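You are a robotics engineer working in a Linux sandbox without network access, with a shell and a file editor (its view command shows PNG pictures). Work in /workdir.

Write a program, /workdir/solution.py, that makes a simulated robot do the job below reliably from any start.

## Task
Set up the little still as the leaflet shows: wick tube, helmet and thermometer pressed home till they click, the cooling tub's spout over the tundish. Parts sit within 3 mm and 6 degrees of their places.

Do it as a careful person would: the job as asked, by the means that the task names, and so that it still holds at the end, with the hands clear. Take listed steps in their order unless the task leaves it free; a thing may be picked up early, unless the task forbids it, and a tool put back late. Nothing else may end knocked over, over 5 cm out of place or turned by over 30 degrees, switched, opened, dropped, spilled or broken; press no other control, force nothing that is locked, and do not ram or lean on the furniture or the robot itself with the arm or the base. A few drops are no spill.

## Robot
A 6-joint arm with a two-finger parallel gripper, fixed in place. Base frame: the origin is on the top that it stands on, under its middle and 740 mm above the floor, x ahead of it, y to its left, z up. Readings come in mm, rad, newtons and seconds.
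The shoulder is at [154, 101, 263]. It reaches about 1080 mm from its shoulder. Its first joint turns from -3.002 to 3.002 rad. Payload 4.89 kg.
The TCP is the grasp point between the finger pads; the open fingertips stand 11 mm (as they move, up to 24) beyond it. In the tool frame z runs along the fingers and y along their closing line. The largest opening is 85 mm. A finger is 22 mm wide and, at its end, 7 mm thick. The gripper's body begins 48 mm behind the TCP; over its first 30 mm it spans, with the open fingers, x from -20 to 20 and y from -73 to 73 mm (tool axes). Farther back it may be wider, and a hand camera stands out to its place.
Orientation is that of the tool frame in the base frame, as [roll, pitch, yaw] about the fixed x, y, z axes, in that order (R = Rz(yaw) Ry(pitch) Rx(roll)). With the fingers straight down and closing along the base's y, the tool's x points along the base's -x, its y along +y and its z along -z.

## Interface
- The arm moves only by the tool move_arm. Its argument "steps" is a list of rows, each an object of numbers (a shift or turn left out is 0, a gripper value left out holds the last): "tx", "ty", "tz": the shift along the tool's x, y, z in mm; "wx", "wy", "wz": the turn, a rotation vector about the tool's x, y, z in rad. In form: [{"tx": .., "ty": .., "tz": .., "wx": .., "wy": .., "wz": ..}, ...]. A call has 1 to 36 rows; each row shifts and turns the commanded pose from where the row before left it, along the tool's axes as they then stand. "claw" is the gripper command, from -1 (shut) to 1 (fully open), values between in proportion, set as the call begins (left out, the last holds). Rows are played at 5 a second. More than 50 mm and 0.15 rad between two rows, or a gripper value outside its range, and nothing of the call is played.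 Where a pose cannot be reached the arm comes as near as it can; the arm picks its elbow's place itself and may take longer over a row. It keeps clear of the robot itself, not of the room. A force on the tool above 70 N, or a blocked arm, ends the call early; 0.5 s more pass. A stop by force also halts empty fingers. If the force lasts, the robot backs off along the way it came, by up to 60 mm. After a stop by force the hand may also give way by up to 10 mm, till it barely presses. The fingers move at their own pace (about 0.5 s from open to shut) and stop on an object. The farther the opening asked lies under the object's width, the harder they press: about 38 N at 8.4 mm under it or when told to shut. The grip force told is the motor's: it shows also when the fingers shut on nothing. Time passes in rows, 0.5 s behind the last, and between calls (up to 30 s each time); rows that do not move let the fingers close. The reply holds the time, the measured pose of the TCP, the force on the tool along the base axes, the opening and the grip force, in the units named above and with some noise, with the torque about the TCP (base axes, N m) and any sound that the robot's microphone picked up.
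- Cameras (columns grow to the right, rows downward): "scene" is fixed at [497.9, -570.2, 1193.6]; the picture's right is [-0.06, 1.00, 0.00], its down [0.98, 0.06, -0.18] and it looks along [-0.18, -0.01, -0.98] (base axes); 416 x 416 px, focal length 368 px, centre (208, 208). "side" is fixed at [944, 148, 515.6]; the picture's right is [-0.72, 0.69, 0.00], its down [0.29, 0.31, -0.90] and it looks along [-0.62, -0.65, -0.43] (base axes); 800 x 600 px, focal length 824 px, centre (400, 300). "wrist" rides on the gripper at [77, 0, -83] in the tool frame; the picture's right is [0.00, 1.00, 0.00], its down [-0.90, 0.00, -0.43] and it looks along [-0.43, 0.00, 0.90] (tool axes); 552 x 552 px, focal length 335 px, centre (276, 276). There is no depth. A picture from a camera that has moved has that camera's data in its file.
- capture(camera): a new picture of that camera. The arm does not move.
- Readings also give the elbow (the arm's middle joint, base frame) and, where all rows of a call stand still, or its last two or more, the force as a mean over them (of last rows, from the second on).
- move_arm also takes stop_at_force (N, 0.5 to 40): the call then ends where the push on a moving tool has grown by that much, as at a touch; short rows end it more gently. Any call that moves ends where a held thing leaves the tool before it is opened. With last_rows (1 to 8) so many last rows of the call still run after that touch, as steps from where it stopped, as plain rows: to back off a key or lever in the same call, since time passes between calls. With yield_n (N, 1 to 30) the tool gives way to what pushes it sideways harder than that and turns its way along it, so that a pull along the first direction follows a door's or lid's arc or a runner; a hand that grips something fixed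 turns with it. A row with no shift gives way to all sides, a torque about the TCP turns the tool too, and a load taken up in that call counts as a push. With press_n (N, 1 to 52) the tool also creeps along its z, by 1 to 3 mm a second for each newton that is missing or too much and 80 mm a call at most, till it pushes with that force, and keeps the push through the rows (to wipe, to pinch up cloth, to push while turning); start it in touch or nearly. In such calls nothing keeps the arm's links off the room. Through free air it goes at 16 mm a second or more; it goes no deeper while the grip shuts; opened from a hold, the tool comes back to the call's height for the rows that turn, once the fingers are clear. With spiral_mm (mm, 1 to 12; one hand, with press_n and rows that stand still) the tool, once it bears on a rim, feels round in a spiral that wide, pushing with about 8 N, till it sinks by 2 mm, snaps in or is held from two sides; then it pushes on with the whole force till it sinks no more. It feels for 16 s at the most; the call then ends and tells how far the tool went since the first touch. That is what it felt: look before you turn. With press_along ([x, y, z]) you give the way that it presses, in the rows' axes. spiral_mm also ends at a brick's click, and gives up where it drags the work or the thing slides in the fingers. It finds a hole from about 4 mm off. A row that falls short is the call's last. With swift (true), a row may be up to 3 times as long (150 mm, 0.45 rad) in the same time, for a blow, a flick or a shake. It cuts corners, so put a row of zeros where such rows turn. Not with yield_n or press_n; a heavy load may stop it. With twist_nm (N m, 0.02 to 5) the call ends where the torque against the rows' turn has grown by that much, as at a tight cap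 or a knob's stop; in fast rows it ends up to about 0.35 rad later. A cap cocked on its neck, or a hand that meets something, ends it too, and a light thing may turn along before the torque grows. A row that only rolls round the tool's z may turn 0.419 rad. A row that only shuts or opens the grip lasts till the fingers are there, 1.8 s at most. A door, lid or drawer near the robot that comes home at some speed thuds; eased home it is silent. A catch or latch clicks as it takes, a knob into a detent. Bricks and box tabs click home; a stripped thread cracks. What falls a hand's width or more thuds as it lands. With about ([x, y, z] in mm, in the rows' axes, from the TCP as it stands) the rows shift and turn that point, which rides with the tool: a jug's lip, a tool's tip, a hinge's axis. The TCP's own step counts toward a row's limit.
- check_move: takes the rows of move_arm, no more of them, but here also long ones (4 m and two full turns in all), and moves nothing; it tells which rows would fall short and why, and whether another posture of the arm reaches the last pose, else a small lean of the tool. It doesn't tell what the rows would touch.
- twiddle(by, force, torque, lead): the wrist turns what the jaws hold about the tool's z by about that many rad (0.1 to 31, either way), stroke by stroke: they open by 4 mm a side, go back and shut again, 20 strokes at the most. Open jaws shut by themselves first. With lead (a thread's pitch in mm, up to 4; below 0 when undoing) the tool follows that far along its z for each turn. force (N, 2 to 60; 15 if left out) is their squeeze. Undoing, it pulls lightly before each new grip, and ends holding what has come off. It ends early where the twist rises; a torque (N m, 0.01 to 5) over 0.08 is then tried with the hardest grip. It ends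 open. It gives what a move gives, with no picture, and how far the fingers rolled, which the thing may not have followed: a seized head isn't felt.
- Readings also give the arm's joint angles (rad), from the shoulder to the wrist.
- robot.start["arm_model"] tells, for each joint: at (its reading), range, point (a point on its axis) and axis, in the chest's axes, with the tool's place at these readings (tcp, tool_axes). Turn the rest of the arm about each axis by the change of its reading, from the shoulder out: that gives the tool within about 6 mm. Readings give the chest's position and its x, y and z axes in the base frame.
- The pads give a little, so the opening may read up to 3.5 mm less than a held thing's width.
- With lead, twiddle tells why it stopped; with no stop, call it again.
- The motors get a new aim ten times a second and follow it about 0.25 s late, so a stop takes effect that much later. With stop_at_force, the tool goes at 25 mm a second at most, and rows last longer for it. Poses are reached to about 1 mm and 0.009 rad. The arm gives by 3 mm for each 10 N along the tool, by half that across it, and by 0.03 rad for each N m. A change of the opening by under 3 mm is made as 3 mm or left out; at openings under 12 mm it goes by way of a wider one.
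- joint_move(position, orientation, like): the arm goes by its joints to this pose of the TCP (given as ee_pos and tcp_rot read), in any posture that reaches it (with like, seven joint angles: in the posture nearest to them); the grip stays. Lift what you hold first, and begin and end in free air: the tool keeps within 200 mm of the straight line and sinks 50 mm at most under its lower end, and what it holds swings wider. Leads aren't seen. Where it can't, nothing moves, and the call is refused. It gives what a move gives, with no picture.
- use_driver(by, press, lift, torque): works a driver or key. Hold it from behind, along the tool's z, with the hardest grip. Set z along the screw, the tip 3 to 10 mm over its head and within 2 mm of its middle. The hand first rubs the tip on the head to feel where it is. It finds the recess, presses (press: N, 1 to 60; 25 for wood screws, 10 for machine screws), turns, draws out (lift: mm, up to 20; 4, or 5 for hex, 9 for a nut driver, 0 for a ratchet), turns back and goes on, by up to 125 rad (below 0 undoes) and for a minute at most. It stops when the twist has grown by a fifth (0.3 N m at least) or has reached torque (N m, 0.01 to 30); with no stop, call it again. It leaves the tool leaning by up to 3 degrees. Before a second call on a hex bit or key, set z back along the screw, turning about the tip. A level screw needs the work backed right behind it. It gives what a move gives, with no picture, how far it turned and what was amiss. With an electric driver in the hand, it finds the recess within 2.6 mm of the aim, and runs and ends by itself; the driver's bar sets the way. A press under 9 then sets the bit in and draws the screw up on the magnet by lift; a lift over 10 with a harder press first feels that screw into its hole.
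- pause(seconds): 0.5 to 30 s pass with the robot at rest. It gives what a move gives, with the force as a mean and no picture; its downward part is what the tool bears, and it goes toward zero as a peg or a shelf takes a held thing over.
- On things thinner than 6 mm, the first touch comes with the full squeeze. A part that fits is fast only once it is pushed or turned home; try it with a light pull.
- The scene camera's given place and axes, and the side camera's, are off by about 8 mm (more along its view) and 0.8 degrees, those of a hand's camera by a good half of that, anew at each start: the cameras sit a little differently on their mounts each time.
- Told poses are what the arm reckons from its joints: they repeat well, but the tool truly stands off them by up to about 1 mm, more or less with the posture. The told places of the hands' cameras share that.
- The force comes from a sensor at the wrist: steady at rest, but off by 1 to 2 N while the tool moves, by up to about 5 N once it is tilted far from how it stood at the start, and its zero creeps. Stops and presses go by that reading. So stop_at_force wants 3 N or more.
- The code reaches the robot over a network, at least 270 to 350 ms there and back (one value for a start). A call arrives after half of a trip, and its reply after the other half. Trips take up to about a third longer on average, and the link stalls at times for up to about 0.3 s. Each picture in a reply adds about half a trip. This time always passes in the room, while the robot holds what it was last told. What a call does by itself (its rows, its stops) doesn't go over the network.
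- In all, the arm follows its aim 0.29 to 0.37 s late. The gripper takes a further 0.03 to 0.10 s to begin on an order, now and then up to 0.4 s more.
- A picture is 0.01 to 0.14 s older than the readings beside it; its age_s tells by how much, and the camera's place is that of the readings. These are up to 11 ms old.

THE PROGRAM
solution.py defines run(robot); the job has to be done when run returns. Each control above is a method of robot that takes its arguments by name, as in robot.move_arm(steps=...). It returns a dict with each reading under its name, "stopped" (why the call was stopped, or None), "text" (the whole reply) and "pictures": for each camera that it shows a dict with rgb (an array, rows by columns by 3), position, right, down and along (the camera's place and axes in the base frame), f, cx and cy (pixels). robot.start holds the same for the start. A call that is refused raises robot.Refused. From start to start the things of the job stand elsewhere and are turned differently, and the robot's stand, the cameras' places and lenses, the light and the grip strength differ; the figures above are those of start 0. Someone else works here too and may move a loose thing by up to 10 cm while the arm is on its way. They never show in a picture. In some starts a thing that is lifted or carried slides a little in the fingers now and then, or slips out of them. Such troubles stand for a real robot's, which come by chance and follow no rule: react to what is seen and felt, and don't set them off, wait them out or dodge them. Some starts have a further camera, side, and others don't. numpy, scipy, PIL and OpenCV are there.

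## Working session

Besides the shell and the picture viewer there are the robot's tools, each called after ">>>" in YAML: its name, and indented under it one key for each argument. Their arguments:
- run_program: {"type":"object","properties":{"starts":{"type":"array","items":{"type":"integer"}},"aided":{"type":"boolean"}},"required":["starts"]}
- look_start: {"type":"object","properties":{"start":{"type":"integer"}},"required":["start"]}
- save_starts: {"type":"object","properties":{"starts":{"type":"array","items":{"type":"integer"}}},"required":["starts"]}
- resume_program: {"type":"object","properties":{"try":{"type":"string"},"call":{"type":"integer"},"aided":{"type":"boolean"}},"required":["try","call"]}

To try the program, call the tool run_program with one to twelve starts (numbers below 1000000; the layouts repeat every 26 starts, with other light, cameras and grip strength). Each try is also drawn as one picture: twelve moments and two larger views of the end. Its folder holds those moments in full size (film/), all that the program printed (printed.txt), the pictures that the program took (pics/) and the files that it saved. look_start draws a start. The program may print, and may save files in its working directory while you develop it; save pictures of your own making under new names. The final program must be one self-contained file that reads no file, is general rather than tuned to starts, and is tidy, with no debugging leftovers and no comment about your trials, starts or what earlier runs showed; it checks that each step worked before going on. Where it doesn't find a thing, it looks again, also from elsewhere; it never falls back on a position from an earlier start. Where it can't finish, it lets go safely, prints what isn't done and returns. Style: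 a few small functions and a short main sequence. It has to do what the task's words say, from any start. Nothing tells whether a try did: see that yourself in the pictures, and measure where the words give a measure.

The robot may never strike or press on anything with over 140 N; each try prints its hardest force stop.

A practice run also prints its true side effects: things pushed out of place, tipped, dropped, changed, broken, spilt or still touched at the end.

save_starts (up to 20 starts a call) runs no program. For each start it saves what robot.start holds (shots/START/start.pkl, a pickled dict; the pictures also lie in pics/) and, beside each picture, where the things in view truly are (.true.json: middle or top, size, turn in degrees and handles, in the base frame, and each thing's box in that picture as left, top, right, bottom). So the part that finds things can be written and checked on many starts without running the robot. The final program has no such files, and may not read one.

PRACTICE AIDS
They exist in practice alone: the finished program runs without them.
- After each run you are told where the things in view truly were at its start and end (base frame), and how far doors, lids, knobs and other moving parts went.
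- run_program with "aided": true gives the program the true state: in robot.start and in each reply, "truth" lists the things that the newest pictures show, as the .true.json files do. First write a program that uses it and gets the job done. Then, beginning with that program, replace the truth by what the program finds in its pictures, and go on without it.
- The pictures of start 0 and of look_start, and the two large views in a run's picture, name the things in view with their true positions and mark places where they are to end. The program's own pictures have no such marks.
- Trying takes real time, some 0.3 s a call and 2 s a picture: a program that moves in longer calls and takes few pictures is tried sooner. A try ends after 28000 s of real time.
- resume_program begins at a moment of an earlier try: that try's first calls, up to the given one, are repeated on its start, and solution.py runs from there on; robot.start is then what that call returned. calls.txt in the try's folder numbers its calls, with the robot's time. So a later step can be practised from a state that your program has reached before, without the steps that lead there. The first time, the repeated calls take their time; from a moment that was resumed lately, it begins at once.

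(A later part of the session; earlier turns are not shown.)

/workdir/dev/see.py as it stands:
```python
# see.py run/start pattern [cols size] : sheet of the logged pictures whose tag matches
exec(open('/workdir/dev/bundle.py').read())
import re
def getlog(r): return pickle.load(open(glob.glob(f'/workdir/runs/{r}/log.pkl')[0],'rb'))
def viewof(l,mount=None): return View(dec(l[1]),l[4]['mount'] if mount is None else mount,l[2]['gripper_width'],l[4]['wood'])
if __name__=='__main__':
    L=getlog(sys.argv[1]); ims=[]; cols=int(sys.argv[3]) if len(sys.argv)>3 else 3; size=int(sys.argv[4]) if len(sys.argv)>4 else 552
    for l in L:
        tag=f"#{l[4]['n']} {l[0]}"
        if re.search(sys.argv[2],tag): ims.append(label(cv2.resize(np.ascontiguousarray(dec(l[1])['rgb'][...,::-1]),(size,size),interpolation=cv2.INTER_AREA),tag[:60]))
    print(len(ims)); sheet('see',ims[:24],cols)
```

```bash
cd /workdir && cat src/h_move.py && cat src/j_job.py
```

```text
# ---------------------------------------------------------------- moving

ROWS = 36       # in one call


class Arm:
    """The robot, what it holds, and the things that it knows of."""

    def __init__(self, robot, things):
        self.robot, self.reply, self.things = robot, robot.start, things
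        self.opening = WIDE
        self.load = self.in_hand = self.plan = None
        self.mount, self.wood = np.eye(4), None
        self.floor = -np.inf        # the tool stays above this while things are unaccounted for
        self.shunned = []           # tool poses that did not work out
        self.heard = ""

    @property
    def tool(self):
        return frame(self.reply["ee_pos"], Rotation.from_euler("xyz", self.reply["tcp_rot"]).as_rotvec())

    @property
    def force(self):
        return np.array(self.reply["wrist_force"])

    @property
    def clicked(self):
        """Whether something has snapped home and not popped out again."""
        return max(self.heard.rfind("snap"), self.heard.rfind("click")) > self.heard.rfind("pop")

    @property
    def missing(self):
        return [thing for thing in self.things if thing.base and thing.pose is None]

    @property
    def loose(self):
        return [thing for thing in self.others() if thing.base and not thing.seated]

    def others(self, *left_out):
        return [thing for thing in self.things if thing.pose is not None and thing not in left_out]

    def room(self, tool):
        """The least gap round the arm and its load at a tool pose."""
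        things = self.others(self.load)
        gap = min(body_gaps(tool, self.opening, things).min(), tool[2, 3] - self.floor + MARGIN)
        if self.load and gap > 0:
            gap = min(gap, gaps(load_balls(self.load.shape, tool @ self.in_hand), things).min())
        return gap

    def awkwardness(self, tool):
        cost = posture_cost(tool, np.delete(self.reply["joint angles"], 2))
        if cost < np.inf:
            cost += sum(5 * np.exp(-np.dot(apart(tool, failed), (1 / 60, 2))) for failed in self.shunned)
        return cost

    def play(self, poses, **options):
        """Plays the steps between the poses; tells why they stopped early, if they did."""
        steps = [(*(inverse(a) @ b)[:3, 3], *turn_between(a, b)) for a, b in zip(poses, poses[1:])]
        rows = [dict(zip(("tx", "ty", "tz", "wx", "wy", "wz"), map(float, step))) for step in steps]
        for first in range(0, len(rows), ROWS):
            try:
                self.reply = self.robot.move_arm(steps=rows[first:first + ROWS], **options)
            except self.robot.Refused as refusal:
                raise Trouble(f"a move was refused: {refusal}") from refusal
            self.heard += str(self.reply.get("heard", ""))
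            if self.load:
                self.load.pose = self.tool @ self.in_hand
                if self.reply["gripper_width"] < self.opening - 5:
                    self.load.lose()
                    self.load = None
                    raise Trouble("it slipped out of the fingers")
            if self.reply["stopped"]:
                break
        return self.reply["stopped"]

    def follow(self, way):
        """Runs along a way, easing in and out."""
        count = int(1.6 * strides(way, 30 if self.load else 44)) + 1
        poses = [way(s) for s in (1 - np.cos(np.linspace(0, np.pi, count + 1))) / 2]
        for leg in (poses[first:first + ROWS + 1] for first in range(0, count, ROWS)):
            if stopped := self.play(leg):
                raise Trouble(f"the arm was stopped: {stopped}")
            if differ(self.tool, leg[-1], 15, 0.1):
                raise Trouble("the arm has fallen short")

    def shift(self, offset):
        self.follow(straight(self.tool, frame(offset) @ self.tool))

    def settle(self, goal, within=0.3):
        """Takes out what is left between the tool and its goal."""
        for _ in range(4):
            distance, angle = apart(self.tool, goal)
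            if distance < within and angle < within / 100:
                return
            if distance > 40:
                break
            self.follow(straight(self.tool, goal))
        if apart(self.tool, goal)[0] > within + 1.5:
            raise Trouble("the arm does not get there")

    def travel(self, goal, within=3.0):
        route = find_route(self.tool, goal, self.room)
        if route is None:
            raise Trouble("there is no free way")
        for way in route:
            if strides(way, 1) > 1:
                self.follow(way)
        self.settle(goal, within)

    def rise_to(self, height):
        with suppress(Trouble):
            if self.tool[2, 3] < height:
                self.travel(raised(self.tool, height - self.tool[2, 3]))

    def feel(self, goal, force, step=3.0):
        """Goes straight to the goal, stopping at a touch; tells whether there was one."""
        way = straight(self.tool, goal)
        return self.play([way(s) for s in np.linspace(0, 1, strides(way, step) + 1)], stop_at_force=force)

    def jaws(self, opening):
        self.opening = min(opening, WIDE)
        self.play([np.eye(4)] * 4, claw=2 * self.opening / WIDE - 1)

    def approach(self, tool, opening):
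        """Goes to where the hand faces a pose with the jaws this far open; they are no wider on the way."""
        self.jaws(min(self.opening, opening))
        self.travel(backed(tool, HOVER), 1)
        self.jaws(opening)

    def grip(self, part, width):
        """Shuts the jaws on a part that stands between them."""
        self.jaws(0)
        self.opening = self.reply["gripper_width"]
        if abs(self.opening - width) > 4.5:
            raise Trouble("the jaws did not take it")
        self.hold(part, part.pose)

    def hold(self, part, pose):
        """Notes how a part sits in the hand."""
        self.load, self.in_hand, part.pose = part, inverse(self.tool) @ pose, pose

    def release(self):
        """Opens the jaws a little, if they are shut on something, and draws them back."""
        self.load = None
        if self.reply["grip_force"] > 5:
            self.jaws(self.opening + PLAY)
        if self.room(backed(self.tool, HOVER)) > min(self.room(self.tool), 2):
            self.follow(straight(self.tool, backed(self.tool, HOVER)))

    def look(self):
        picture = self.robot.capture(camera="wrist")["pictures"]["wrist"]
        return View(picture, self.mount, self.reply["gripper_width"], self.wood)

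    def look_at(self, point, distance, earlier=(), slope=1.13, side=None, subject=None):
        """A view of a point from a free spot, away from the earlier ones, and not past other things."""
        options, costs, others = [], [], self.others(subject)
        sights = [unit(point - view.pose[:3, 3]) for view in earlier]
        for turn, rise, farther in itertools.product(all_round(20), (1.5, 1.3, 1.13, 0.95, 0.8), (0, 35, 90)):
            camera = backed(frame(point) @ spin(turn) @ pitch(-rise - np.pi / 2) @ spin(-np.pi / 2), distance + farther)
            alike = sum(np.exp(-np.linalg.norm(camera[:3, 2] - sight) / 0.3) for sight in sights)
            aside = 0 if side is None else 3 * abs(wrap(turn - side))
            options.append(camera @ inverse(LENS))
            costs.append(self.awkwardness(options[-1]) + 8 * abs(rise - slope) + 12 * alike + aside + farther / 12)

        def drawback(tool, _):
            if self.room(tool) < MARGIN + 4 or body_gaps(tool, 20, self.others()).min() < MARGIN:
                return np.inf
            return 10 * hidden(point + grid(8, 8, 8).reshape(-1, 3), (tool @ LENS)[:3, 3], others).mean()

        tool, _ = cheapest(options, costs, drawback, np.inf)
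        if tool is None:
            raise Trouble("there is no spot to look from")
        self.travel(tool, 10)
        return self.look()

    def look_round(self, point, distance, count, subject=None, views=()):
        """Views of a point from several sides, added to those that there are."""
        views = list(views)
        while len(views) < count:
            views.append(self.look_at(point, distance, views, subject=subject))
        return views


# ---------------------------------------------------------------- putting the still together

FIRM, HARD = 9.0, 52.0      # pushes, in newtons, that bed a part down and that make any catch take
BRINK = 170.0               # farther in front of the board's middle than this, the table's edge is near
LEG = 14                    # a load is looked at after so many steps


def take(arm, plan):
    """Goes to a part, making sure up to the last that it is there, grips it and lifts it."""
    arm.plan, part = plan, plan.part
    planned, grasp, views = part.pose, inverse(part.pose) @ plan.pick, []
    arm.approach(plan.pick, plan.width + PLAY)
    for distance in (HOVER, 0):
        views.append(arm.look())
        if lose_moved(arm, views[-1:], part.middle):
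            raise Trouble("something has been moved")
        locate(part, views, arm.others(part))
        pick = part.nearest(part.pose, planned) @ grasp
        if differ(pick, plan.pick, 6, 0.2):
            raise Trouble("it has moved")
        arm.settle(backed(pick, distance))
        if distance and arm.feel(pick, 6, 5):
            raise Trouble("something is in the fingers' way")
    arm.grip(part, plan.width)
    with suppress(Trouble):
        locate(part, [arm.look()], arm.others(part), gripped=True)
    arm.hold(part, part.pose)
    arm.shift(UP * plan.lift)


def credit(distance, angle):
    """How readily it is believed that a load has moved so far in the fingers."""
    return 1 - np.minimum(0.035 * distance, 0.2) - min(2.5 * angle, 0.2)


def swung(part, view, pads, down, closing):
    """The likeliest few poses of a part that has slid and swung between the pads, or drooped to one side of them."""
    swings = np.arange(-60, 61) * min(0.09, 2.5 / part.shape.reach)
    droops = swings if abs((part.middle - pads) @ closing) > 25 else [0]
    turns = [a * closing + b * np.cross(down, closing) for a, b in itertools.product(swings, droops)
             if np.hypot(a, b) < (0.28 if a and b else 1.6)]
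    slides, guesses = np.arange(0, 19, 2), []
    for turn in turns:
        pose = nudged(part.pose, np.r_[0, 0, 0, turn], pads)
        scores = agreement(part.shape, pose, [view], [], np.outer(slides, down)) * credit(slides, np.linalg.norm(turn))
        guesses.append((scores.max(), frame(slides[scores.argmax()] * down) @ pose))
    return [pose for _, pose in sorted(guesses, key=lambda guess: -guess[0])[:6]]


def held_pose(arm, view):
    """The load's pose as a view shows it; the one that it was thought to have if it doesn't show well enough."""
    part, tool = arm.load, arm.tool
    across, closing, along = tool[:3, :3].T
    down, pads = unit(closing * closing[2] - UP), apply(tool, (0, 0, fingertip(arm.opening) - 8))
    turns = [0.03 * np.r_[np.cross(axis, part.middle - pads), axis] for axis in (closing, across, along)]
    freedoms = np.array([np.r_[way, 0, 0, 0] for way in (down, np.cross(down, closing), closing)] + turns)

    def merit(pose):
        return agreement(part.shape, pose, [view], [])[0] * credit(*apart(pose, part.pose))

    fits = [fit(part.shape, pose, [view], freedoms, count=500, hold=(10, 400, 200, 30, 100, 100))
            for pose in [part.pose, *swung(part, view, pads, down, closing)]]
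    best = max(fit(part.shape, part.pose, [view], freedoms[:3], count=500, hold=(30, 30, 200)), *fits, key=merit)
    if merit(best) < 0.2:
        best = max((jogged(part.shape, pose, [view], [], 1.5, 0.1) for pose in (part.pose, best)), key=merit)
        return best if merit(best) > 0.23 else part.pose
    rolled = turned(part.shape, best, [view], [], 0.14) if part.fold == 1 else best
    return rolled if apart(rolled, best)[1] > 0.045 else best


def carry(arm, goal, board):
    """Takes the load to a tool pose, low and feeling its way; tells whether it still sits in the hand as it did."""
    def fall(tool):
        pose = tool @ arm.in_hand
        return underside(arm.load.shape, pose) + max(-BRINK - (inverse(board.pose) @ pose)[1, 3], 0)

    poses = find_low_route(arm.tool, goal, arm.room, fall)
    if poses is None:
        raise Trouble("there is no free way to carry it")
    for leg in (poses[first:first + LEG + 1] for first in range(0, len(poses) - 1, LEG)):
        touched = arm.play(leg, stop_at_force=10)
        if differ(seen := held_pose(arm, arm.look()), arm.load.pose, 6, 0.12):
            arm.hold(arm.load, seen)
            return False
        if touched or differ(arm.tool, leg[-1], 15, 0.1):
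            raise Trouble("it does not get through")
    arm.settle(goal, 1)
    return True


def arm_error(arm, view, board):
    """The shift by which the board shows off its place: the arm's own error in this posture."""
    seen = fit(board.shape, board.pose, [view], ON_TABLE[:2], arm.others(board), count=900, hold=10)
    return seen @ inverse(board.pose)


def sighted(arm, thing, mouth, radius, views, error=np.eye(4)):
    """A copy of a thing, shifted so that the portion round its mouth suits the views."""
    portion = thing.shape.portion(lambda points: np.linalg.norm(points - mouth, axis=1) < radius)
    seen = fit(portion, error @ thing.pose, views, ON_TABLE[:2], arm.others(thing), count=400, hold=20)
    return replace(thing, pose=seen)


def aim(arm, part, board):
    """From over the seat, finds the tool's pose that puts the load into it."""
    view = arm.look()
    arm.hold(part, held_pose(arm, view))
    mouth = part.seat + UP * part.entry
    base = sighted(arm, part.base, mouth, 22 + part.shape.half[1], [view], arm_error(arm, view, board))
    return part.nearest(replace(part, base=base).home, part.pose) @ inverse(arm.in_hand)


def lower(arm, part, drop):
    """Feels the load down into its seat, down a chamfer or round a spiral if need be; tells whether it is in."""
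    arm.settle(raised(drop, part.entry + 4), 0.2)
    if not arm.feel(raised(drop, -15), 7, 2):
        raise Trouble("there is nothing where its seat should be")
    for feeling in ({}, {"spiral_mm": 4}):
        if arm.tool[2, 3] - drop[2, 3] > part.slack:
            arm.play([np.eye(4)] * 9, press_n=12, press_along=[float(-z) for z in arm.tool[2, :3]], **feeling)
    return arm.tool[2, 3] - drop[2, 3] <= part.slack


def press(arm, unloaded, force):
    """Pushes straight down, harder and harder, up to a force or a click."""
    for _ in range(14):
        push = arm.force - unloaded
        if arm.clicked or push[2] > force:
            break
        arm.shift((*0.08 * push[:2], -2.2))


def ease(arm, unloaded):
    """Gives way till the hand hardly presses any more."""
    for _ in range(5):
        push = arm.force - unloaded
        if push[2] < 6 and np.linalg.norm(push[:2]) < 2.5:
            break
        arm.shift((*0.1 * push[:2], 0.15 * max(push[2] - 2, 0)))


def seat(arm, part, drop):
    """Lowers the load and presses it home; tells whether it is in."""
    unloaded = arm.force
    entered = lower(arm, part, drop)
    if entered:
        press(arm, unloaded, HARD if part.clicks else FIRM)
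        ease(arm, unloaded)
        drift = (arm.tool - drop)[:3, 3] * (1, 1, 0)
        if 0.4 < np.linalg.norm(drift) < 2:
            arm.shift(-drift)
    ease(arm, unloaded)
    return arm.clicked or (entered and (not part.clicks or arm.tool[2, 3] - drop[2, 3] < part.slack / 2))


def hover(arm, part, drop, board):
    """Carries the load over its seat, turning the hand anew if it swings; gives the tool's pose that puts it in."""
    height = part.entry + ABOVE
    for _ in range(5):
        if carry(arm, raised(drop, height), board) and not differ(aimed := aim(arm, part, board), drop, 12, 0.15):
            return aimed
        tools = part.likenesses(part.home) @ inverse(arm.in_hand)
        drop, _ = best_tool(tools, arm.opening, arm.others(part), height, arm.awkwardness, WORST)
        if drop is None:
            break
    raise Trouble("it has swung too far in the fingers")


def put(arm, part, drop, board):
    """Carries the load to its seat and leaves it there, pressed home if it is to click."""
    for _ in range(3):
        drop = hover(arm, part, drop, board)
        if seat(arm, part, drop):
            arm.release()
            return
        arm.shift(UP * (drop[2, 3] + part.entry + ABOVE - arm.tool[2, 3]))
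    raise Trouble("it does not go into its seat")


def push_home(arm, part):
    """Presses on a part's top with the shut fingertips."""
    top = apply(part.pose, part.crown)
    tools = [frame(top) @ spin(turn) @ pitch(np.pi) @ frame((0, 0, -fingertip(0))) for turn in all_round(15)]
    tool, _ = best_tool(np.array(tools), 0, arm.others(part), 25, arm.awkwardness, WORST)
    if tool is None:
        raise Trouble("there is no way to press on it")
    arm.jaws(0)
    arm.travel(raised(tool, 25), 0.3)
    unloaded = arm.force
    if arm.feel(raised(tool, -5), 7, 2):
        press(arm, unloaded, HARD)
        ease(arm, unloaded)
    arm.shift(UP * HOVER)
    arm.jaws(WIDE)


def misfit(arm, part, board, views=()):
    """Looks at a part in its seat from two sides; tells how far off it is, in shares of what is allowed."""
    others, home = arm.others(part), part.nearest(part.home, part.pose)
    with suppress(Trouble):
        views = arm.look_round(part.home_middle, 140 + part.shape.reach, 2, part, views)
    for view in views:
        view.told = inverse(arm_error(arm, view, board)) @ view.told
    upright = turned(part.shape, home, views, others)
    leaning = [upright @ spin(turn) @ pitch(0.07) @ spin(-turn) for turn in all_round(60)]
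    spans, hold = (4, 3, 3, 2, 2, 1.5, 1.5, 1, 1, 1), (3, 3, 3, 0.3, 0.3, 3)
    fits = [fit(part.shape, pose, views, TWISTS, others, spans, 500, hold) for pose in [upright, part.pose, *leaning]]
    scores = [agreement(part.shape, pose, views, others)[0] - 0.04 * (pose is not fits[0]) for pose in fits]
    if max(scores) < 0.2:
        return np.inf, views
    part.pose = fits[np.argmax(scores)]
    home = part.nearest(part.home, part.pose)
    x, y, z = apply(part.pose - home, [part.shape.middle, part.crown]).T
    return max(*np.hypot(x, y) / 3, z[0] / 3, apart(part.pose, home)[1] / 0.07), views


def note_seated(arm, part, views):
    """Notes a seated part as upright and at its seat's height, with its mouth where the views show it."""
    x, y, _ = apply(part.pose, part.crown)
    part.pose = frame((x, y, part.home[2, 3])) @ spin(heading(part.pose[:3, 0]))
    part.pose = sighted(arm, part, part.crown, 12 + 1.2 * part.shape.half[1], views).pose
    part.seated = True


def recheck(arm, parts, board):
    """Looks again at the seated parts that are on top, and notes any that has been knocked out of place."""
    for number, part in reversed(list(enumerate(parts))):
        if part.seated and not part.clicks and not any(
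                other.seated and (other.bridges_to is part or np.linalg.norm((other.pose - part.pose)[:2, 3]) < 10)
                for other in parts[number + 1:]):
            noted = part.pose
            off, views = misfit(arm, part, board)
            if views and off > (1.4 if part.shape.reach > 35 else 3):
                print(f"{part.name}: it has been knocked out of place")
                part.seated = False
            else:
                part.pose = noted


def is_near_home(part):
    return not part.clicks and np.linalg.norm(part.middle - part.home_middle) < 12


def leans(part):
    """Whether a part stands in its seat, but aslant."""
    x, y, z = (part.pose - part.home)[:3, 3]
    return part.wobbly and np.hypot(x, y) < 6 and z < 3 and tilt_of(part.pose) > 0.02


def straighten(arm, part, board):
    """Shuts the jaws on a leaning part just where it belongs, which sets it straight in its play."""
    lean, upright = unit(part.pose[:3, 2] * (1, 1, 0)), replace(part, pose=part.nearest(part.home, part.pose))

    def awkwardness(tool):
        return arm.awkwardness(tool) + 12 * (part.fold == ROUND) * (1 - abs(tool[:3, 1] @ lean))

    plan = planner(upright, arm.others(part), awkwardness)(part.likenesses(upright.pose), 0)
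    if plan:
        arm.approach(plan.pick, plan.width + 2 * PLAY)
        if not arm.feel(arm_error(arm, arm.look(), board) @ plan.pick, 6, 5):
            arm.jaws(0)
            arm.jaws(plan.width + PLAY)
        arm.release()


def sits_right(arm, part, board, views=()):
    """Notes a part as seated if it has clicked, or if it shows in its place, set straight first if need be."""
    off, views = misfit(arm, part, board, views)
    for allowed in (0.75, 0.9, 1, 1):
        if off > allowed and leans(part):
            straighten(arm, part, board)
            off, views = misfit(arm, part, board)
    part.seated = False
    if arm.clicked if part.clicks else off < 1 + 0.05 * part.tries:
        note_seated(arm, part, views)
    return part.seated


def set_down(arm, drop, board):
    """Puts the load down gently, the tool at about this pose, and lets go of it."""
    for _ in range(3):
        height = next((height for height in (10, 20, 35) if arm.room(raised(drop, height)) > 3), 60)
        if carry(arm, raised(drop, height), board):
            break
    arm.feel(raised(arm.tool, -arm.tool[2, 3]), 6, 2)
    arm.release()


def push_free(arm, part):
    """Pushes a part that can't be taken where it lies to where there is more room."""
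    first, last = plan_push(part, arm.others(part), arm.awkwardness)
    arm.shunned.append(first)
    arm.approach(first, 0)
    if not arm.feel(first, 6, 5):
        arm.feel(last, 6)
        part.lose()
    arm.shift(UP * HOVER)


def rearrange(arm, part, board, spots):
    """Makes a part easier to take: lays it elsewhere, moves a neighbour aside, or pushes it free."""
    things, neighbours = arm.others(part), [other for other in arm.loose if other is not part and not arm.missing]
    plan = (plan_regrip(part, spots, things, arm.awkwardness)
            or plan_clearing(part, neighbours, spots, things, arm.awkwardness))
    if plan is None:
        push_free(arm, part)
    else:
        take(arm, plan)
        set_down(arm, plan.drop, board)
        if plan.part is not part:
            study(arm, plan.part, board)


def move_home(arm, plan, board):
    """Takes a part to its seat and makes sure that it sits right."""
    take(arm, plan)
    put(arm, plan.part, plan.drop, board)
    if plan.part.clicks and not arm.clicked:
        push_home(arm, plan.part)
    if not sits_right(arm, plan.part, board, [arm.look()]):
        raise Trouble("it does not sit right")


def let_go(arm, board):
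    """Frees the hand after a mishap; a loose load goes back to where it was taken from."""
    with suppress(Trouble):
        if arm.load and not arm.clicked:
            set_down(arm, arm.plan.pick, board)
            return
    with suppress(Trouble):
        if arm.load:
            arm.feel(raised(arm.tool, -arm.tool[2, 3]), 6)
        arm.release()


def install(arm, part, board, spots):
    """One try at putting a part in place, or at making that easier if tries keep failing; tells if it went well."""
    arm.plan, arm.heard = None, ""
    try:
        if is_near_home(part) and sits_right(arm, part, board):
            return True
        if part.tries % 5 < 4 and (plan := plan_move(part, arm.others(part), arm.awkwardness)):
            move_home(arm, plan, board)
        else:
            rearrange(arm, part, board, spots)
        return True
    except Trouble as trouble:
        print(f"{part.name}: {trouble}")
        arm.shunned += [arm.plan.pick, arm.plan.drop] if arm.plan else []
        let_go(arm, board)
        if part.clicks and arm.clicked and part.pose is not None:
            note_seated(arm, part, [])
        return part.seated


def take_stock(arm, part, parts, board):
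    """Finds out how things lie after a mishap with a part."""
    if part.pose is not None:
        from_above(arm, find_nearby, part)
    for other in parts:
        search(arm, other, board)
    recheck(arm, parts, board)


def assemble(arm, parts, board):
    """Puts the parts in their places in turn, trying again after a mishap."""
    places = [part.foot for part in parts if part.pose is not None] + [board.pose[:3, 3]]
    spots = np.array([a + share * (b - a) for a, b in itertools.permutations(places, 2) for share in (0, 0.25, 0.5)])
    while part := next((part for part in parts if not part.seated), None):
        if part.tries == 14:
            raise Trouble(f"the {part.name} could not be put in place")
        if part.tries or part.pose is None or tilt_of(part.pose) > 0.1:
            study(arm, part, board)
        if part.pose is None or not install(arm, part, board, spots):
            take_stock(arm, part, parts, board)
        elif part.seated:
            print(f"{part.name}: in place")
        part.tries += 1
        if all(part.seated for part in parts):
            recheck(arm, parts, board)


def run(robot):
    board = Thing("base board", board_shape(), top=16, seated=True)
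    rack = Thing("rack", rack_shape(), top=8, holder=True)
    leaflet = Thing("leaflet", leaflet_shape(), motley=True)
    wall, stand = Thing("wall", wall_shape()), Thing("stand", stand_shape(), pose=np.eye(4))
    parts = still_parts(board)
    arm = Arm(robot, [*parts, board, rack, leaflet, wall, stand])
    try:
        find_everything(arm, board, rack, leaflet, wall, parts)
        assemble(arm, parts, board)
        if not sits_right(arm, next(part for part in parts if part.bridges_to), board):
            raise Trouble("the swan neck does not stay straight")
    except Trouble as trouble:
        print(f"Stopped, as {trouble}. Not done: {', '.join(part.name for part in parts if not part.seated)}.")
    arm.rise_to(OVER_ALL)
```

```bash
cd /workdir && cat src/i_look.py && cat src/f_arm.py
```

```text
# ---------------------------------------------------------------- looking round

OVER_LEAFLET, OVER_PARTS = 305.0, 120.0     # heights at which the tool clears these
TABLE = (540, 285)                          # half the length and width that parts lie in, round the board
SURVEYS = ((330, (-90, 70)), (330, (200, 330)), (280, (-130, 20)))      # from how far, and along which rows


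def board_in(view, shape, spot):
    """(agreement, pose) of the base board in a view whose camera may sit higher or lower than told."""
    found = sightings(shape, Clues([view], frame(spot), (330, 330), 5, []), [], rests(shape)[:1], 3)
    poses = [fit(shape, pose, [view], TWISTS[[0, 1, 2, 5]], spans=(8, 6, 4, 3, 2, 1, 1)) for _, pose in found[:4]]
    return max(((agreement(shape, pose, [view], [])[0], raised(pose, -pose[2, 3])) for pose in poses),
               key=lambda sighting: sighting[0], default=(0, None))


def find_board(arm, board, scene):
    """Finds the base board from high over the spot that the scene camera watches, or from round it."""
    eye, along = scene.pose[:3, 3], scene.pose[:3, 2]
    for offset in sorted(grid(150, 150, 150).reshape(-1, 3), key=np.linalg.norm):
        spot = eye - along * eye[2] / along[2] + offset
        with suppress(Trouble):
            view = arm.look_at(spot, 500, slope=1.5)
            score, pose = board_in(view, board.shape, spot)
            if score > 0.38:
                board.pose, arm.wood = pose, view.wood
                return view
    raise Trouble("the base board is not in sight")


def find_leaflet(arm, leaflet, board, views):
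    """Finds the leaflet, which stands behind the board and faces it."""
    behind, front = board.pose @ frame((0, 270, 0)), heading(-board.pose[:3, 1])
    for x in (0, -200, 200):
        with suppress(Trouble):
            views.append(arm.look_at(apply(board.pose, (x, 200, 100)), 540, slope=0.95, side=front))
        score, pose = combed(leaflet.shape, views, behind, (420, 60), np.radians(np.arange(-15, 16, 3)))
        if score > 0.25:
            break
    leaflet.pose = pose


def calibrate_on(arm, board, views, offsets):
    """Finds how the camera sits on the hand, and just where the board lies; the fit starts from each of the offsets."""
    spans = (12, 8, 6, 4, 3, 2, 1.5, 1) * 2
    fits = [calibrate(board.shape, board.pose, arm.mount @ frame(offset), views, spans) for offset in offsets]
    score, board.pose, arm.mount = max(fits, key=lambda result: result[0])
    if score < 0.35:
        raise Trouble("the base board does not show as it should")
    for view in views:
        view.mount = arm.mount


def circle_board(arm, board):
    """Views of the board's ends from four sides."""
    views, ahead = [], heading(board.pose[:3, 0])
    for quarter, x in enumerate((70, -70, -70, 70)):
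        side = ahead + (quarter + 0.5) * np.pi / 2
        views.append(arm.look_at(apply(board.pose, (x, 0, 30)), 260, views, slope=(1.13, 1.3)[quarter % 2], side=side))
    return views


def survey(arm, board, distance, rows):
    """Views that cover the table in rows along the board."""
    views = []
    for row, y in enumerate(rows):
        side = heading(y * board.pose[:3, 1])
        for x in np.arange(-400, 401, 200) * (-1) ** row:
            with suppress(Trouble):
                views.append(arm.look_at(apply(board.pose, (x, y, 0)), distance, slope=1.5, side=side))
    return views


def find_rack(arm, rack, pipe, board, views):
    """Finds the rack by the swan neck that stands in it."""
    known, standing = arm.others(), raised(rests(pipe.shape)[0], rack.top)
    found = sightings(pipe.shape, Clues(views, board.pose, TABLE, 3, known), known, [standing], 3)
    if found and found[0][0] > 0.35:
        pipe.pose = found[0][1]
        pipe.pose = fit(pipe.shape, pipe.pose, best_views(views, pipe.middle), ON_TABLE, known, count=500)
        rack.pose = raised(pipe.pose, -pipe.pose[2, 3])


def in_dispute(arm, views):
    """The loose parts in whose places a missing one shows well, too."""
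    def has_rival(part):
        near, others = best_views(views, part.middle), arm.others(part)
        rivals = near and all_sightings(arm.missing, Clues(near, frame(part.foot), (30, 30), 3, others), others, 1)
        return rivals and any(found and found[0][0] > 0.42 for found in rivals.values())

    return [part for part in arm.loose if arm.missing and has_rival(part)]


def look_closer(arm, spot):
    """Finds whichever missing parts lie at a spot, from close by."""
    reach = max(part.shape.reach for part in arm.missing)
    arm.floor = min(OVER_PARTS, 40 + 2 * reach)
    with suppress(Trouble):
        near = arm.look_round(spot, min(145 + 2 * reach, 300), 3)
        identify(arm.missing, near, frame(spot * (1, 1, 0)), (20 + reach, 20 + reach), arm.others(), 0.28, 2)


def find_parts(arm, views, patch, half_sizes):
    """Finds missing parts in the views, with closer looks wherever one may be or may have been taken for another."""
    identify(arm.missing, views, patch, half_sizes, arm.others(), 0.5, 4)
    identify(arm.missing, views, patch, half_sizes, arm.others(), 0.45, 10)
    for part in in_dispute(arm, views):
        part.lose()
        look_closer(arm, part.lost_at)
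    visited, visits = [], 4 + len(arm.missing)
    for hunch in identify(arm.missing, views, patch, half_sizes, arm.others(), 0.45, 10):
        if arm.missing and len(visited) < visits and all(np.linalg.norm(hunch - place) > 35 for place in visited):
            visited.append(hunch)
            look_closer(arm, hunch)


def find_everything(arm, board, rack, leaflet, wall, parts):
    """Maps the table and calibrates the camera."""
    scene = View(arm.robot.start["pictures"]["scene"])
    arm.floor = OVER_LEAFLET
    high = find_board(arm, board, scene)
    wall.pose = board.pose @ frame((0, 460, 0))
    find_leaflet(arm, leaflet, board, [scene, high])
    arm.floor = OVER_PARTS
    views = [high, *circle_board(arm, board)]
    calibrate_on(arm, board, views, itertools.product((-9, 0, 9), repeat=3))
    for distance, rows in SURVEYS:
        if rack.pose is None:
            views += survey(arm, board, distance, rows)
            calibrate_on(arm, board, views, [(0, 0, 0)])
            find_rack(arm, rack, next(part for part in parts if part.bridges_to), board, views)
    leaflet.pose = fit(leaflet.shape, leaflet.pose, views, ON_TABLE, spans=(6, 4, 2, 1))
    find_parts(arm, views, board.pose, TABLE)
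    arm.floor = -np.inf
    for part in parts:
        search(arm, part, board)


def matched(part, views, others, gripped=False):
    """The pose that suits the views best, near the one that the part was thought to have."""
    shifts = (grid(2, 2, 0.5) if gripped else grid(6, 6, 1)).reshape(-1, 3)
    scores = agreement(part.shape, part.pose, views, others, shifts) - 0.015 * np.linalg.norm(shifts, axis=1)
    pose = frame(shifts[scores.argmax()]) @ part.pose
    if not gripped:
        pose = oriented(part.shape, pose, views, others)
    elif part.fold == 1:
        pose = turned(part.shape, pose, views, others, 0.14)
    return refined(part.shape, pose, views, others)


def should_show(part, views, others):
    """Whether enough of a part's place is open to one of the views to judge by."""
    return any(len(view.outline(part.shape, part.pose, others, 120)[0]) > 25 for view in views)


def locate(part, views, others, gripped=False):
    """Fits a part to some views, or fails if the last one should show it about where it was and doesn't."""
    if should_show(part, views[-1:], others):
        pose = matched(part, views, others, gripped)
        if agreement(part.shape, pose, views[-1:], others)[0] < (0.2 if gripped else 0.15):
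            raise Trouble("it is not where it was")
        part.pose = pose


def lose_moved(arm, views, spot):
    """Forgets the places of the loose parts near a spot that plainly aren't there any more; tells if there are any."""
    def is_gone(part, others):
        shifts = grid(4, 4, 2).reshape(-1, 3)
        return should_show(part, views, others) and agreement(part.shape, part.pose, views, others, shifts).max() < 0.06

    gone = [part for part in arm.loose if level_distance(part.middle, spot) < 200 and is_gone(part, arm.others(part))]
    for part in gone:
        part.lose()
    return bool(gone)


def find_in_seat(arm, part):
    """Finds a part that has fallen into its seat, or nearly."""
    views, others = arm.look_round(part.home_middle, 170 + part.shape.reach, 3), arm.others()
    pose = jogged(part.shape, part.home, views, others, 3)
    if agreement(part.shape, pose, views, others)[0] > 0.35:
        part.pose = pose


def find_nearby(arm, part):
    """Looks round the place where a part was last, for it and for any other that has been moved."""
    spot = (part.lost_at if part.pose is None else part.middle) * (1, 1, 0)
    views = arm.look_round(spot, 300, 3)
    lose_moved(arm, views, spot)
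    find_parts(arm, views, frame(spot), (200, 200))


def find_anywhere(arm, board, distance, rows):
    find_parts(arm, survey(arm, board, distance, rows), board.pose @ frame((0, np.mean(rows), 0)), TABLE)


def from_above(arm, way, *details):
    """Tries a way of finding parts, with the tool kept clear of them wherever they may be."""
    arm.rise_to(OVER_PARTS)
    arm.floor = OVER_PARTS
    with suppress(Trouble):
        way(arm, *details)
    arm.floor = -np.inf


def search(arm, part, board):
    """Finds a part if it is missing: in its seat if it fell near there, round where it was last, or anywhere."""
    ways = [(find_anywhere, board, distance, rows) for distance, rows in SURVEYS]
    if part.lost_at is not None:
        over_seat = part.due and level_distance(part.lost_at, part.home_middle) < 50 + part.shape.reach
        ways = [(find_in_seat, part)] * int(over_seat) + [(find_nearby, part)] + ways
    for way in ways:
        if part.pose is None:
            from_above(arm, *way)


def study(arm, part, board):
    """Finds just how a part lies, by close views from three sides."""
    search(arm, part, board)
    if part.pose is None:
        raise Trouble(f"the {part.name} is nowhere in sight")
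    with suppress(Trouble):
        views, others = arm.look_round(part.middle, 150 + part.shape.reach, 3, part), arm.others(part)
        clues = Clues(views, frame(part.foot), (20 + part.shape.reach,) * 2, 3, others)
        afresh = [replace(part, pose=pose) for _, pose in sightings(part.shape, clues, others, rests(part.shape), 1)]
        poses = [matched(guess, views, others) for guess in (part, *afresh[:1])]
        best = max(poses, key=lambda pose: agreement(part.shape, pose, views, others)[0])
        part.pose = jogged(part.shape, best, views, others)
        if agreement(part.shape, part.pose, views, others)[0] < 0.27:
            part.lose()
# ---------------------------------------------------------------- the arm's geometry

SHOULDER = np.array([60.0, 0.0, 263.0])
UPPER_ARM, FOREARM, WRIST_ASIDE, WRIST_AHEAD, HAND = 425.0, 392.0, 134.0, 100.0, 242.0
JOINT_LOW = np.array([-2.9, -0.9, 0.2, -1.05, 0.35, -2.9])
JOINT_HIGH = np.array([2.9, 1.9, 2.72, 4.6, 2.8, 2.9])
WIDE = 85.0
LENS = frame((77.1, 0, -83.6)) @ pitch(-np.arcsin(0.43)) @ spin(np.pi / 2)


def arm_chain(joints):
    """The tool's pose at these joint angles, and the places of the joints from the elbow out."""
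    swing, shoulder, elbow, wrist, side, roll = joints
    upper = frame(SHOULDER) @ spin(swing) @ pitch(shoulder)
    fore = upper @ frame((0, 7, UPPER_ARM)) @ pitch(elbow)
    first = fore @ frame((0, 0, FOREARM)) @ pitch(-wrist)
    second = first @ frame((0, WRIST_ASIDE - 7, 0))
    third = second @ frame((WRIST_AHEAD, 0, 0), (-side, 0, 0))
    tool = third @ frame(turn=(-np.pi / 2, 0, 0)) @ frame((0, 0, HAND)) @ spin(roll + np.pi)
    links = (fore @ frame((0, 130, 0)), fore, first, second, third, backed(tool, 160))
    return tool, np.array([pose[:3, 3] for pose in links])


def leeway(joints):
    """How far the joints are from their limits, and from folding the hand onto the forearm."""
    unfolded = np.interp(joints[3], (-0.1, 0.3, 0.7), (1.55, 2.3, 2.48)) - joints[4]
    return np.append(np.minimum(joints - JOINT_LOW, JOINT_HIGH - joints), unfolded)


def arm_joints(tool, slack=0.0):
    """The elbow-up joint angles for a tool pose, or None where it is out of comfortable reach."""
    x, y, z = apply(tool, (0, 0, -HAND)) - SHOULDER
    if np.hypot(x, y) < WRIST_ASIDE + 20:
        return None
    swing = wrap(np.arctan2(y, x) - np.arcsin(WRIST_ASIDE / np.hypot(x, y)))
    axes = spin(-swing)[:3, :3] @ tool[:3, :3]
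    side, lean = np.arccos(axes[1, 2]), np.arctan2(-axes[0, 2], -axes[2, 2])
    out = np.sqrt(x * x + y * y - WRIST_ASIDE ** 2) - WRIST_AHEAD * np.cos(lean)
    high = z + WRIST_AHEAD * np.sin(lean)
    bend = (out ** 2 + high ** 2 - UPPER_ARM ** 2 - FOREARM ** 2) / (2 * UPPER_ARM * FOREARM)
    if abs(bend) > 1:
        return None
    elbow = np.arccos(bend)
    shoulder = np.arctan2(out, high) - np.arctan2(FOREARM * np.sin(elbow), UPPER_ARM + FOREARM * bend)
    ahead = np.array([np.cos(lean), 0, -np.sin(lean)]) @ axes
    joints = np.array([swing, shoulder, elbow, shoulder + elbow - lean, side, np.arctan2(ahead[1], -ahead[0])])
    return joints if leeway(joints).min() > -slack else None


def fingertip(opening):
    """How far the fingertips stand beyond the tool point."""
    return np.interp(opening, (0, 15, 30, 50, 70, 85), (23.9, 24.3, 23.8, 21.0, 16.3, 11.0))


def hand_boxes(opening):
    """(low corner, high corner) of the boxes that make up the hand's +y half, in the tool frame."""
    gap, tip = opening / 2, fingertip(opening)
    return np.array([[(-8, gap, tip - 38), (8, gap + 7.5, tip)],
                     [(-11, gap, tip - 38), (11, gap + 7.5, tip - 2.5)],
                     [(-7.5, gap, tip - 38), (7.5, gap + 15, tip - 7)],
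                     [(-14, gap, tip - 48), (14, gap + 21, tip - 38)],
                     [(-20, gap - 6, -95), (20, gap + 33, tip - 48)],
                     [(-20, 0, -95), (20, 45, -48)],
                     [(-38, 0, -150), (38, 55, -78)],
                     [(20, 0, -115), (102, 22, -66)]])


@cache
def hand_corners(opening, boxes=8):
    """The corners of the hand's first boxes, on both sides."""
    picks = np.array(list(itertools.product((0, 1), repeat=3)))
    corners = hand_boxes(opening)[:boxes, picks, np.arange(3)]
    return np.vstack([corners, corners * (1, -1, 1)])


@cache
def hand_balls(opening):
    """Balls (x, y, z, radius) that cover the hand's surface, in the tool frame."""
    groups = []
    for (low, high), step, radius in zip(hand_boxes(opening), (3, 3, 4, 6, 8, 10, 10, 10), (0, 0, 0, 2, 4, 5, 6, 6)):
        axes = [np.linspace(a, b, int((b - a) / step) + 2) for a, b in zip(low, high)]
        grid = np.stack(np.meshgrid(*axes), axis=-1).reshape(-1, 3)
        skin = grid[((grid == low) | (grid == high)).any(axis=1)]
        groups.append(np.c_[skin, np.full(len(skin), radius)])
    return np.vstack(groups + [group * (1, -1, 1, 1) for group in groups])


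def arm_balls(joints):
    """Balls that cover the elbow, the forearm and the wrist, with a margin."""
    housing, elbow, *wrist = arm_chain(joints)[1]
    centres = np.vstack([housing, np.linspace(elbow, wrist[0], 7), wrist[1:], (wrist[-2] + wrist[-1]) / 2])
    return np.c_[centres, [85, 80] + [66] * 6 + [68, 64, 52, 56]]


def placed(pose, balls):
    return np.c_[apply(pose, balls[:, :3]), balls[:, 3]]


def gaps(balls, things):
    """How far the balls stay from the table, and from each of the things near them."""
    centres, radii = balls[:, :3], balls[:, 3]
    low, high = centres.min(0) - radii.max(), centres.max(0) + radii.max()
    found = [np.min(centres[:, 2] - radii)]
    for thing in things:
        middle, reach = thing.middle, thing.shape.reach + 25
        if np.linalg.norm(middle - np.clip(middle, low, high)) < reach:
            back = inverse(thing.pose)
            local = apply(back, centres)
            span = (thing.shape.middle - thing.shape.low + 25) + radii[:, None]
            near = np.all(np.abs(local - thing.shape.middle) < span, axis=1)
            found.append(np.min(thing.shape.distance(local[near]) - radii[near], initial=25))
    return np.array(found)
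```

```bash
cd /workdir && cat /tmp/a2.py; echo ------; cat /tmp/rt.py; echo -----; cat dev/world.py; echo ----; cat dev/resume.py; echo ---; cat dev/spy.py
```

```text
exec(open('/workdir/dev/world.py').read())
import time
L=getlog('042_start2001')
l=L[-1]; print(l[4]['n'],l[0]); arm=armat(l)
poses=pickle.load(open('/workdir/runs/042_start2001/poses.pkl','rb'))
for t in T: t.pose=poses[t.name]
print(arm.tool, l[2]['joint angles'], arm_joints(arm.tool,1), leeway(arm_joints(arm.tool,1)).round(2).tolist())
print(arm.room(arm.tool), body_gaps(arm.tool,85,arm.others()))
for op in (85,57):
    arm.opening=op
    t0=time.time(); ups=stairs(arm.tool,arm.room); print(op,[u[-1][:3,3] for u in ups],time.time()-t0)
for z in (0,30,100):
  for y in range(-24,25,12): print(z,[round(float(arm.room(frame((x,y,z))@arm.tool)),1) for x in range(-36,37,12)])
plan=plan_move(P['burner'],arm.others(P['burner']),arm.awkwardness); goal=backed(plan.pick,HOVER)
downs=stairs(goal,arm.room); print([u[-1][:3,3] for u in downs])
if ups:
  for k in (0,-1):
    w=sweep(ups[k][-1],downs[-1][-1],0)
    for s in np.linspace(0,1,15): print(w(s)[:3,3],arm_joints(w(s),1), arm.room(w(s)))
------
# routes from random look poses to a hover pose over the table
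exec(open('/workdir/dev/world.py').read())
import time
rng=np.random.default_rng(1)
for run,n in (('042_start2001',49),('040_start201',60),('040_start195',45),('040_start192',60)):
    L=getlog(run); l=next(l for l in L if 'take' in l[0]) if run!='042_start2001' else L[-1]
    for t in T: t.pose=l[4]['poses'][t.name]
    arm=armat(l); goals=[]
    def sample_pose(near):
        while True:
            point=apply(board.pose,(rng.uniform(100,540) if near else rng.uniform(-540,540),rng.uniform(-260,300),20))
            cam=backed(frame(point)@spin(rng.uniform(0,6.28))@pitch(-rng.choice((1.5,1.3,1.13,0.95,0.8))-np.pi/2)@spin(-np.pi/2),rng.uniform(160,330))
            tool=cam@inverse(LENS)
            if arm_joints(tool) is not None and arm.room(tool)>MARGIN+4 and (not near or level_distance(tool[:3,3],SHOULDER)<400): return tool
    bad=0; two=0; t0=time.time(); worst=0
    for k in range(150):
        a,b=sample_pose(True),sample_pose(False); t1=time.time()
        r=find_route(a,b,arm.room); worst=max(worst,time.time()-t1)
        if r is None: bad+=1; print('   none',k,a[:3,3],arm_joints(a),b[:3,3],arm_joints(b))
        else: two+=len(r)==4
    print(run,'none',bad,'detours',two,f'{time.time()-t0:.0f}s worst {worst:.0f}',flush=True)
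-----
exec(open('/workdir/dev/see.py').read().split("if __name__")[0])
np.set_printoptions(precision=1,suppress=True,linewidth=200,legacy='1.25')
board, rack = Thing("base board", board_shape(), top=16, seated=True), Thing("rack", rack_shape(), top=8, holder=True)
leaflet, wall = Thing("leaflet", leaflet_shape()), Thing("wall", wall_shape()); leaflet.motley=leaflet.printed=True
parts=still_parts(board); stand=Thing("stand", stand_shape(), pose=np.eye(4))
T=[*parts,board,rack,leaflet,wall,stand]; P={t.name:t for t in T}
def at(L,n):
    l=next(l for l in L if l[4]['n']==n)
    for t in T: t.pose=l[4]['poses'][t.name]
    return l
def armat(l):
    class R: start=l[2]
    a=Arm(R,T); a.mount,a.wood=l[4]['mount'],l[4]['wood']; return a
def tru(l,p): return next((t for t in l[3] or [] if t['name'].split()[-1]=={'wick tube':'tube','swan neck':'pipe','base board':'board'}.get(p.name,p.name)),None)
----

def restore(robot,run_,n):
    L=pickle.load(open(f'/workdir/runs/{run_}/log.pkl','rb')); st=next(l for l in L if l[4]['n']>n)[4]; del L
    board, rack = Thing("base board", board_shape(), top=16, seated=True), Thing("rack", rack_shape(), top=8, holder=True)
    leaflet, wall = Thing("leaflet", leaflet_shape(), motley=True), Thing("wall", wall_shape())
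    parts = still_parts(board)
    arm = Arm(robot, [*parts, board, rack, leaflet, wall, Thing("stand", stand_shape(), pose=np.eye(4))])
    for t in arm.things: t.pose=st['poses'][t.name]
    arm.mount,arm.wood,arm.opening=st['mount'],st['wood'],robot.start['gripper_width']; S.n=n
    if st['load']: arm.load=next(p for p in parts if p.name==st['load']); arm.in_hand=inverse(arm.tool)@arm.load.pose
    return arm,board,parts
def carry_on(run_,n,first,last):
    def go(robot):
        arm,board,parts=restore(robot,run_,n); names=[p.name for p in parts]
        for p in parts[:names.index(first)]: p.seated=True
        assemble(arm,parts[:names.index(last)+1],board)
    return go
---


import pickle,time,sys,traceback
np.set_printoptions(precision=1,suppress=True,linewidth=200,legacy='1.25')
LOG=[]; TXT=open('trace.txt','w'); S=None; STOP=None
def say(*a): print(f'#{S.n}',*a,file=TXT,flush=True)
def stack():
    f=sys._getframe(2); out=[]; part=''
    while f:
        n=f.f_code.co_name
        if n in ('install','study','search','misfit','take_stock','sits_right') and not part: part=f.f_locals['part'].name
        if n not in ('look','wrapped','run','<module>','play','<genexpr>','assemble','go') and f.f_globals is globals(): out.append(n)
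        f=f.f_back
    return part+':'+'<'.join(o for o in out if o!='install')
class Spy:
    def __init__(s,r): s.r=r; s.start=r.start; s.Refused=r.Refused; s.truth={t['name'].split()[-1]:t for t in r.start.get('truth',[])}; s.last=r.start; s.n=0; s.arm=None
    def move_arm(s,**k):
        s.n+=1; s.last=r=s.r.move_arm(**k)
        if (r['stopped'] and ('as was asked' not in r['stopped'] or 'carry' in stack())) or 'press_n' in k or 'heard' in r['text']: say('   MOVE',stack(),[a for a in k if a not in('steps','press_along')],' | '.join(l.split(';')[0] for l in r['text'].split('\n') if not l.startswith(('chest','joint','elbow','tcp_rot','time','ee_pos','torque','grip_f','mean'))))
        return r
    def capture(s,**k):
        s.n+=1; c=s.r.capture(**k)
        for t in c.get('truth',[]):
            n=t['name'].split()[-1]; o=s.truth.get(n); s.truth[n]=t
            if o and np.linalg.norm(np.subtract(o['centre'],t['centre']))>3 and not (s.cur and tn(s.cur)==n and not stack().count('take')): say('   TRUTH MOVED',n,o['centre'],t['centre'],t['tilt'])
        for p in c['pictures'].values():
            p=dict(p); p['rgb']=cv2.imencode('.jpg',p['rgb'],[1,93,cv2.IMWRITE_JPEG_SAMPLING_FACTOR,cv2.IMWRITE_JPEG_SAMPLING_FACTOR_444])[1]
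            a=s.arm; LOG.append((stack(),p,{k:v for k,v in s.last.items() if k!='pictures'},c.get('truth'),dict(n=s.n,mount=a.mount,wood=a.wood,load=a.load and a.load.name,seated=[t.name for t in a.things if t.seated],poses={t.name:t.pose for t in a.things})))
        return c
    cur=None
def tn(p): return {'wick tube':'tube','swan neck':'pipe','base board':'board'}.get(p.name,p.name)
def terr(p):
    t=S.truth.get(tn(p))
    if t is None or p.pose is None: return 'none' if p.pose is None else f'{p.middle} tilt {np.degrees(tilt_of(p.pose)):.0f}'
    h=apply(p.pose,p.shape.hull); c=p.middle if p.name not in('worm',) else p.middle
    y=''
    if p.fold!=ROUND and t['tilt']<10: y=f" yaw {np.degrees(wrap(heading(p.pose[:3,0])-np.radians(t['yaw']-90*(p.name=='tub')),2*np.pi/p.fold)):.1f}"
    return f"err {c-t['centre']} tilt {np.degrees(tilt_of(p.pose)):.1f}/{t['tilt']}{y}"
def hook(name,after,before=None):
    f=globals()[name]
    def wrapped(*a,**k):
        b=before(*a) if before else None; t0=time.process_time()
        try: r=f(*a,**k)
        except Trouble as e: say(' ',name,'TROUBLE',e); raise
        try: m=after(r,b,*a) if not (name=='plan_move' and sys._getframe(1).f_code.co_name=='plan_regrip') else None
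        except Exception as e: m=f'HOOK {e!r}'
        if m is not None: say(' ',name,m,*([f'{time.process_time()-t0:.0f}s'] if time.process_time()-t0>8 else []))
        return r
    globals()[name]=wrapped
class Quit(BaseException): pass
def _inst(arm,part,*a):
    S.cur=part; say('==',part.name,S.last['time'],'try',part.tries,terr(part))
    if STOP==part.name: raise Quit
def _fe(r,b,arm,board,rack,leaf,wall,parts):
    for p in parts: say('    ',p.name,terr(p))
    t=S.truth.get('leaflet'); return f"mount {arm.mount[:3,3]} board {board.pose[:2,3]} leaflet {leaf.pose[:2,3]} {t and t['centre']} rack {rack.pose is not None and (inverse(board.pose)@rack.pose)[:3,3]}"
_init=Arm.__init__
def _i(s,*a): _init(s,*a); S.arm=s
Arm.__init__=_i
hook('install',lambda *a:None,_inst); hook('find_everything',_fe)
hook('find_board',lambda v,b,arm,board,sc:f"{agreement(board.shape,board.pose,[v],[])[0]:.2f} {board.pose[:2,3]}")
hook('combed',lambda r,b,*a:f"{r[0]:.2f}")
hook('calibrate_on',lambda r,b,arm,board,V,o:f"{agreement(board.shape,board.pose,V,[])[0]:.2f} {arm.mount[:3,3]} {np.degrees(turn_between(np.eye(4),arm.mount))}")
hook('survey',lambda V,b,*a:len(V))
hook('identify',lambda r,b,parts,views,*a:None if not b else f"found {[(p.name,round(agreement(p.shape,p.pose,best_views(views,p.middle),S.arm.others(p))[0],2)) for p in b if p.pose is not None]} missing {[p.name for p in parts if p.pose is None]}",lambda parts,*a:[p for p in parts if p.pose is None])
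hook('locate',lambda r,b,p,v,o,*a:f"{agreement(p.shape,p.pose,v[-1:],o)[0]:.2f} moved {p.pose[:3,3]-b[:3,3]} {terr(p)}",lambda p,*a:p.pose)
hook('plan_move',lambda r,b,p,*a:'None' if r is None else f"cost {r.cost:.1f} w {r.width} lift {r.lift} lean {np.degrees(np.pi-tilt_of(r.pick)):.0f}/{np.degrees(np.pi-tilt_of(r.drop)):.0f} at {r.pick[:3,3]}")
hook('plan_regrip',lambda r,b,p,*a:'None' if r is None else f"cost {r.cost:.1f} lean {np.degrees(np.pi-tilt_of(r.pick)):.0f}/{np.degrees(np.pi-tilt_of(r.drop)):.0f} to {r.drop[:3,3]} tilt {np.degrees(tilt_of(r.drop@inverse(r.pick)@p.pose)):.0f}")
hook('plan_clearing',lambda r,b,*a:r and f'{r.part.name} cost {r.cost:.1f} to {r.drop[:3,3]}')
hook('take',lambda r,b,arm,*a:f"width {arm.opening} F {arm.force}")
def _hp(r,b,arm,v):
    p=arm.load; d,a=apart(r,p.pose); tr='carry' in stack()
    if tr and d<2.5 and a<0.05: return None
    return f"{'(transit) '*tr}{agreement(p.shape,p.pose,[v],[])[0]:.2f}->{agreement(p.shape,r,[v],[])[0]:.2f} d {d:.1f} a {np.degrees(a):.1f} {terr(replace(p,pose=r))}"
hook('held_pose',_hp)
hook('carry',lambda r,b,arm,*a:f"{r} calls {S.n-b[0]} {S.last['time']-b[1]:.0f}s",lambda *a:(S.n,S.last['time']))
hook('sighted',lambda r,b,arm,t,m,rad,v,e=np.eye(4):f"{t.name} {e[:2,3]} + {(r.pose-t.pose-e)[:2,3]}")
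hook('lower',lambda r,b,arm,p,drop:f"{r} {(arm.tool-drop)[:3,3]} F {arm.force-b}",lambda arm,*a:arm.force)
hook('press',lambda r,b,arm,u,f:f"clicked {arm.clicked} sank {(arm.tool-b[0])[:3,3]} calls {S.n-b[1]} F {arm.force-u}",lambda arm,u,f:(arm.tool,S.n))
hook('in_dispute',lambda r,b,*a:[p.name for p in r] or None)
hook('misfit',lambda r,b,arm,p,*a:f"{p.name} {r[0]:.2f} score {agreement(p.shape,p.pose,r[1],arm.others(p))[0]:.2f} crown {apply(p.pose-p.nearest(p.home,p.pose),p.crown)} {terr(p)}")
for _n in ('push_home','set_down','let_go','recheck','straighten','push_free'): hook(_n,lambda *a:'')
hook('put',lambda *a:None)
for _n in ('study','find_in_seat','find_nearby'): hook(_n,lambda r,b,arm,p,*a:f"{p.name} {terr(p)}")
hook('search',lambda r,b,arm,p,*a:f"{p.name} {terr(p)}" if b else None,lambda arm,p,*a:p.pose is None)
hook('find_anywhere',lambda *a:'')
hook('lose_moved',lambda r,b,arm,*a:f"LOST {[p.name for p in arm.missing]}" if r else None)
hook('seat',lambda r,b,arm,p,drop:f"{r} {(arm.tool-drop)[:3,3]} F {arm.force-b}",lambda arm,*a:arm.force)
hook('jogged',lambda r,b,sh,po,v,o,*a:f"{agreement(sh,po,v,o)[0]:.2f} -> {agreement(sh,r,v,o)[0]:.2f} tilt {np.degrees(tilt_of(po)):.0f} -> {np.degrees(tilt_of(r)):.0f} at {apply(r,sh.middle)}")
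_run=run; _print=print
def print(*a,**k):
    if 'file' in k: return _print(*a,**k)
    say('PRINT',*a)
    if 'in place' not in str(a[0]) or 'Stopped' in str(a[0]): _print(*a)
def run(robot):
    global S
    S=Spy(robot)
    try: _run(S)
    except Quit: pass
    except Exception as e: say(traceback.format_exc()); _print('CRASH',repr(e))
    finally: pickle.dump(LOG,open('log.pkl','wb')); pickle.dump({t.name:t.pose for t in S.arm.things},open('poses.pkl','wb')); say('END',S.last['time'],time.process_time())
```

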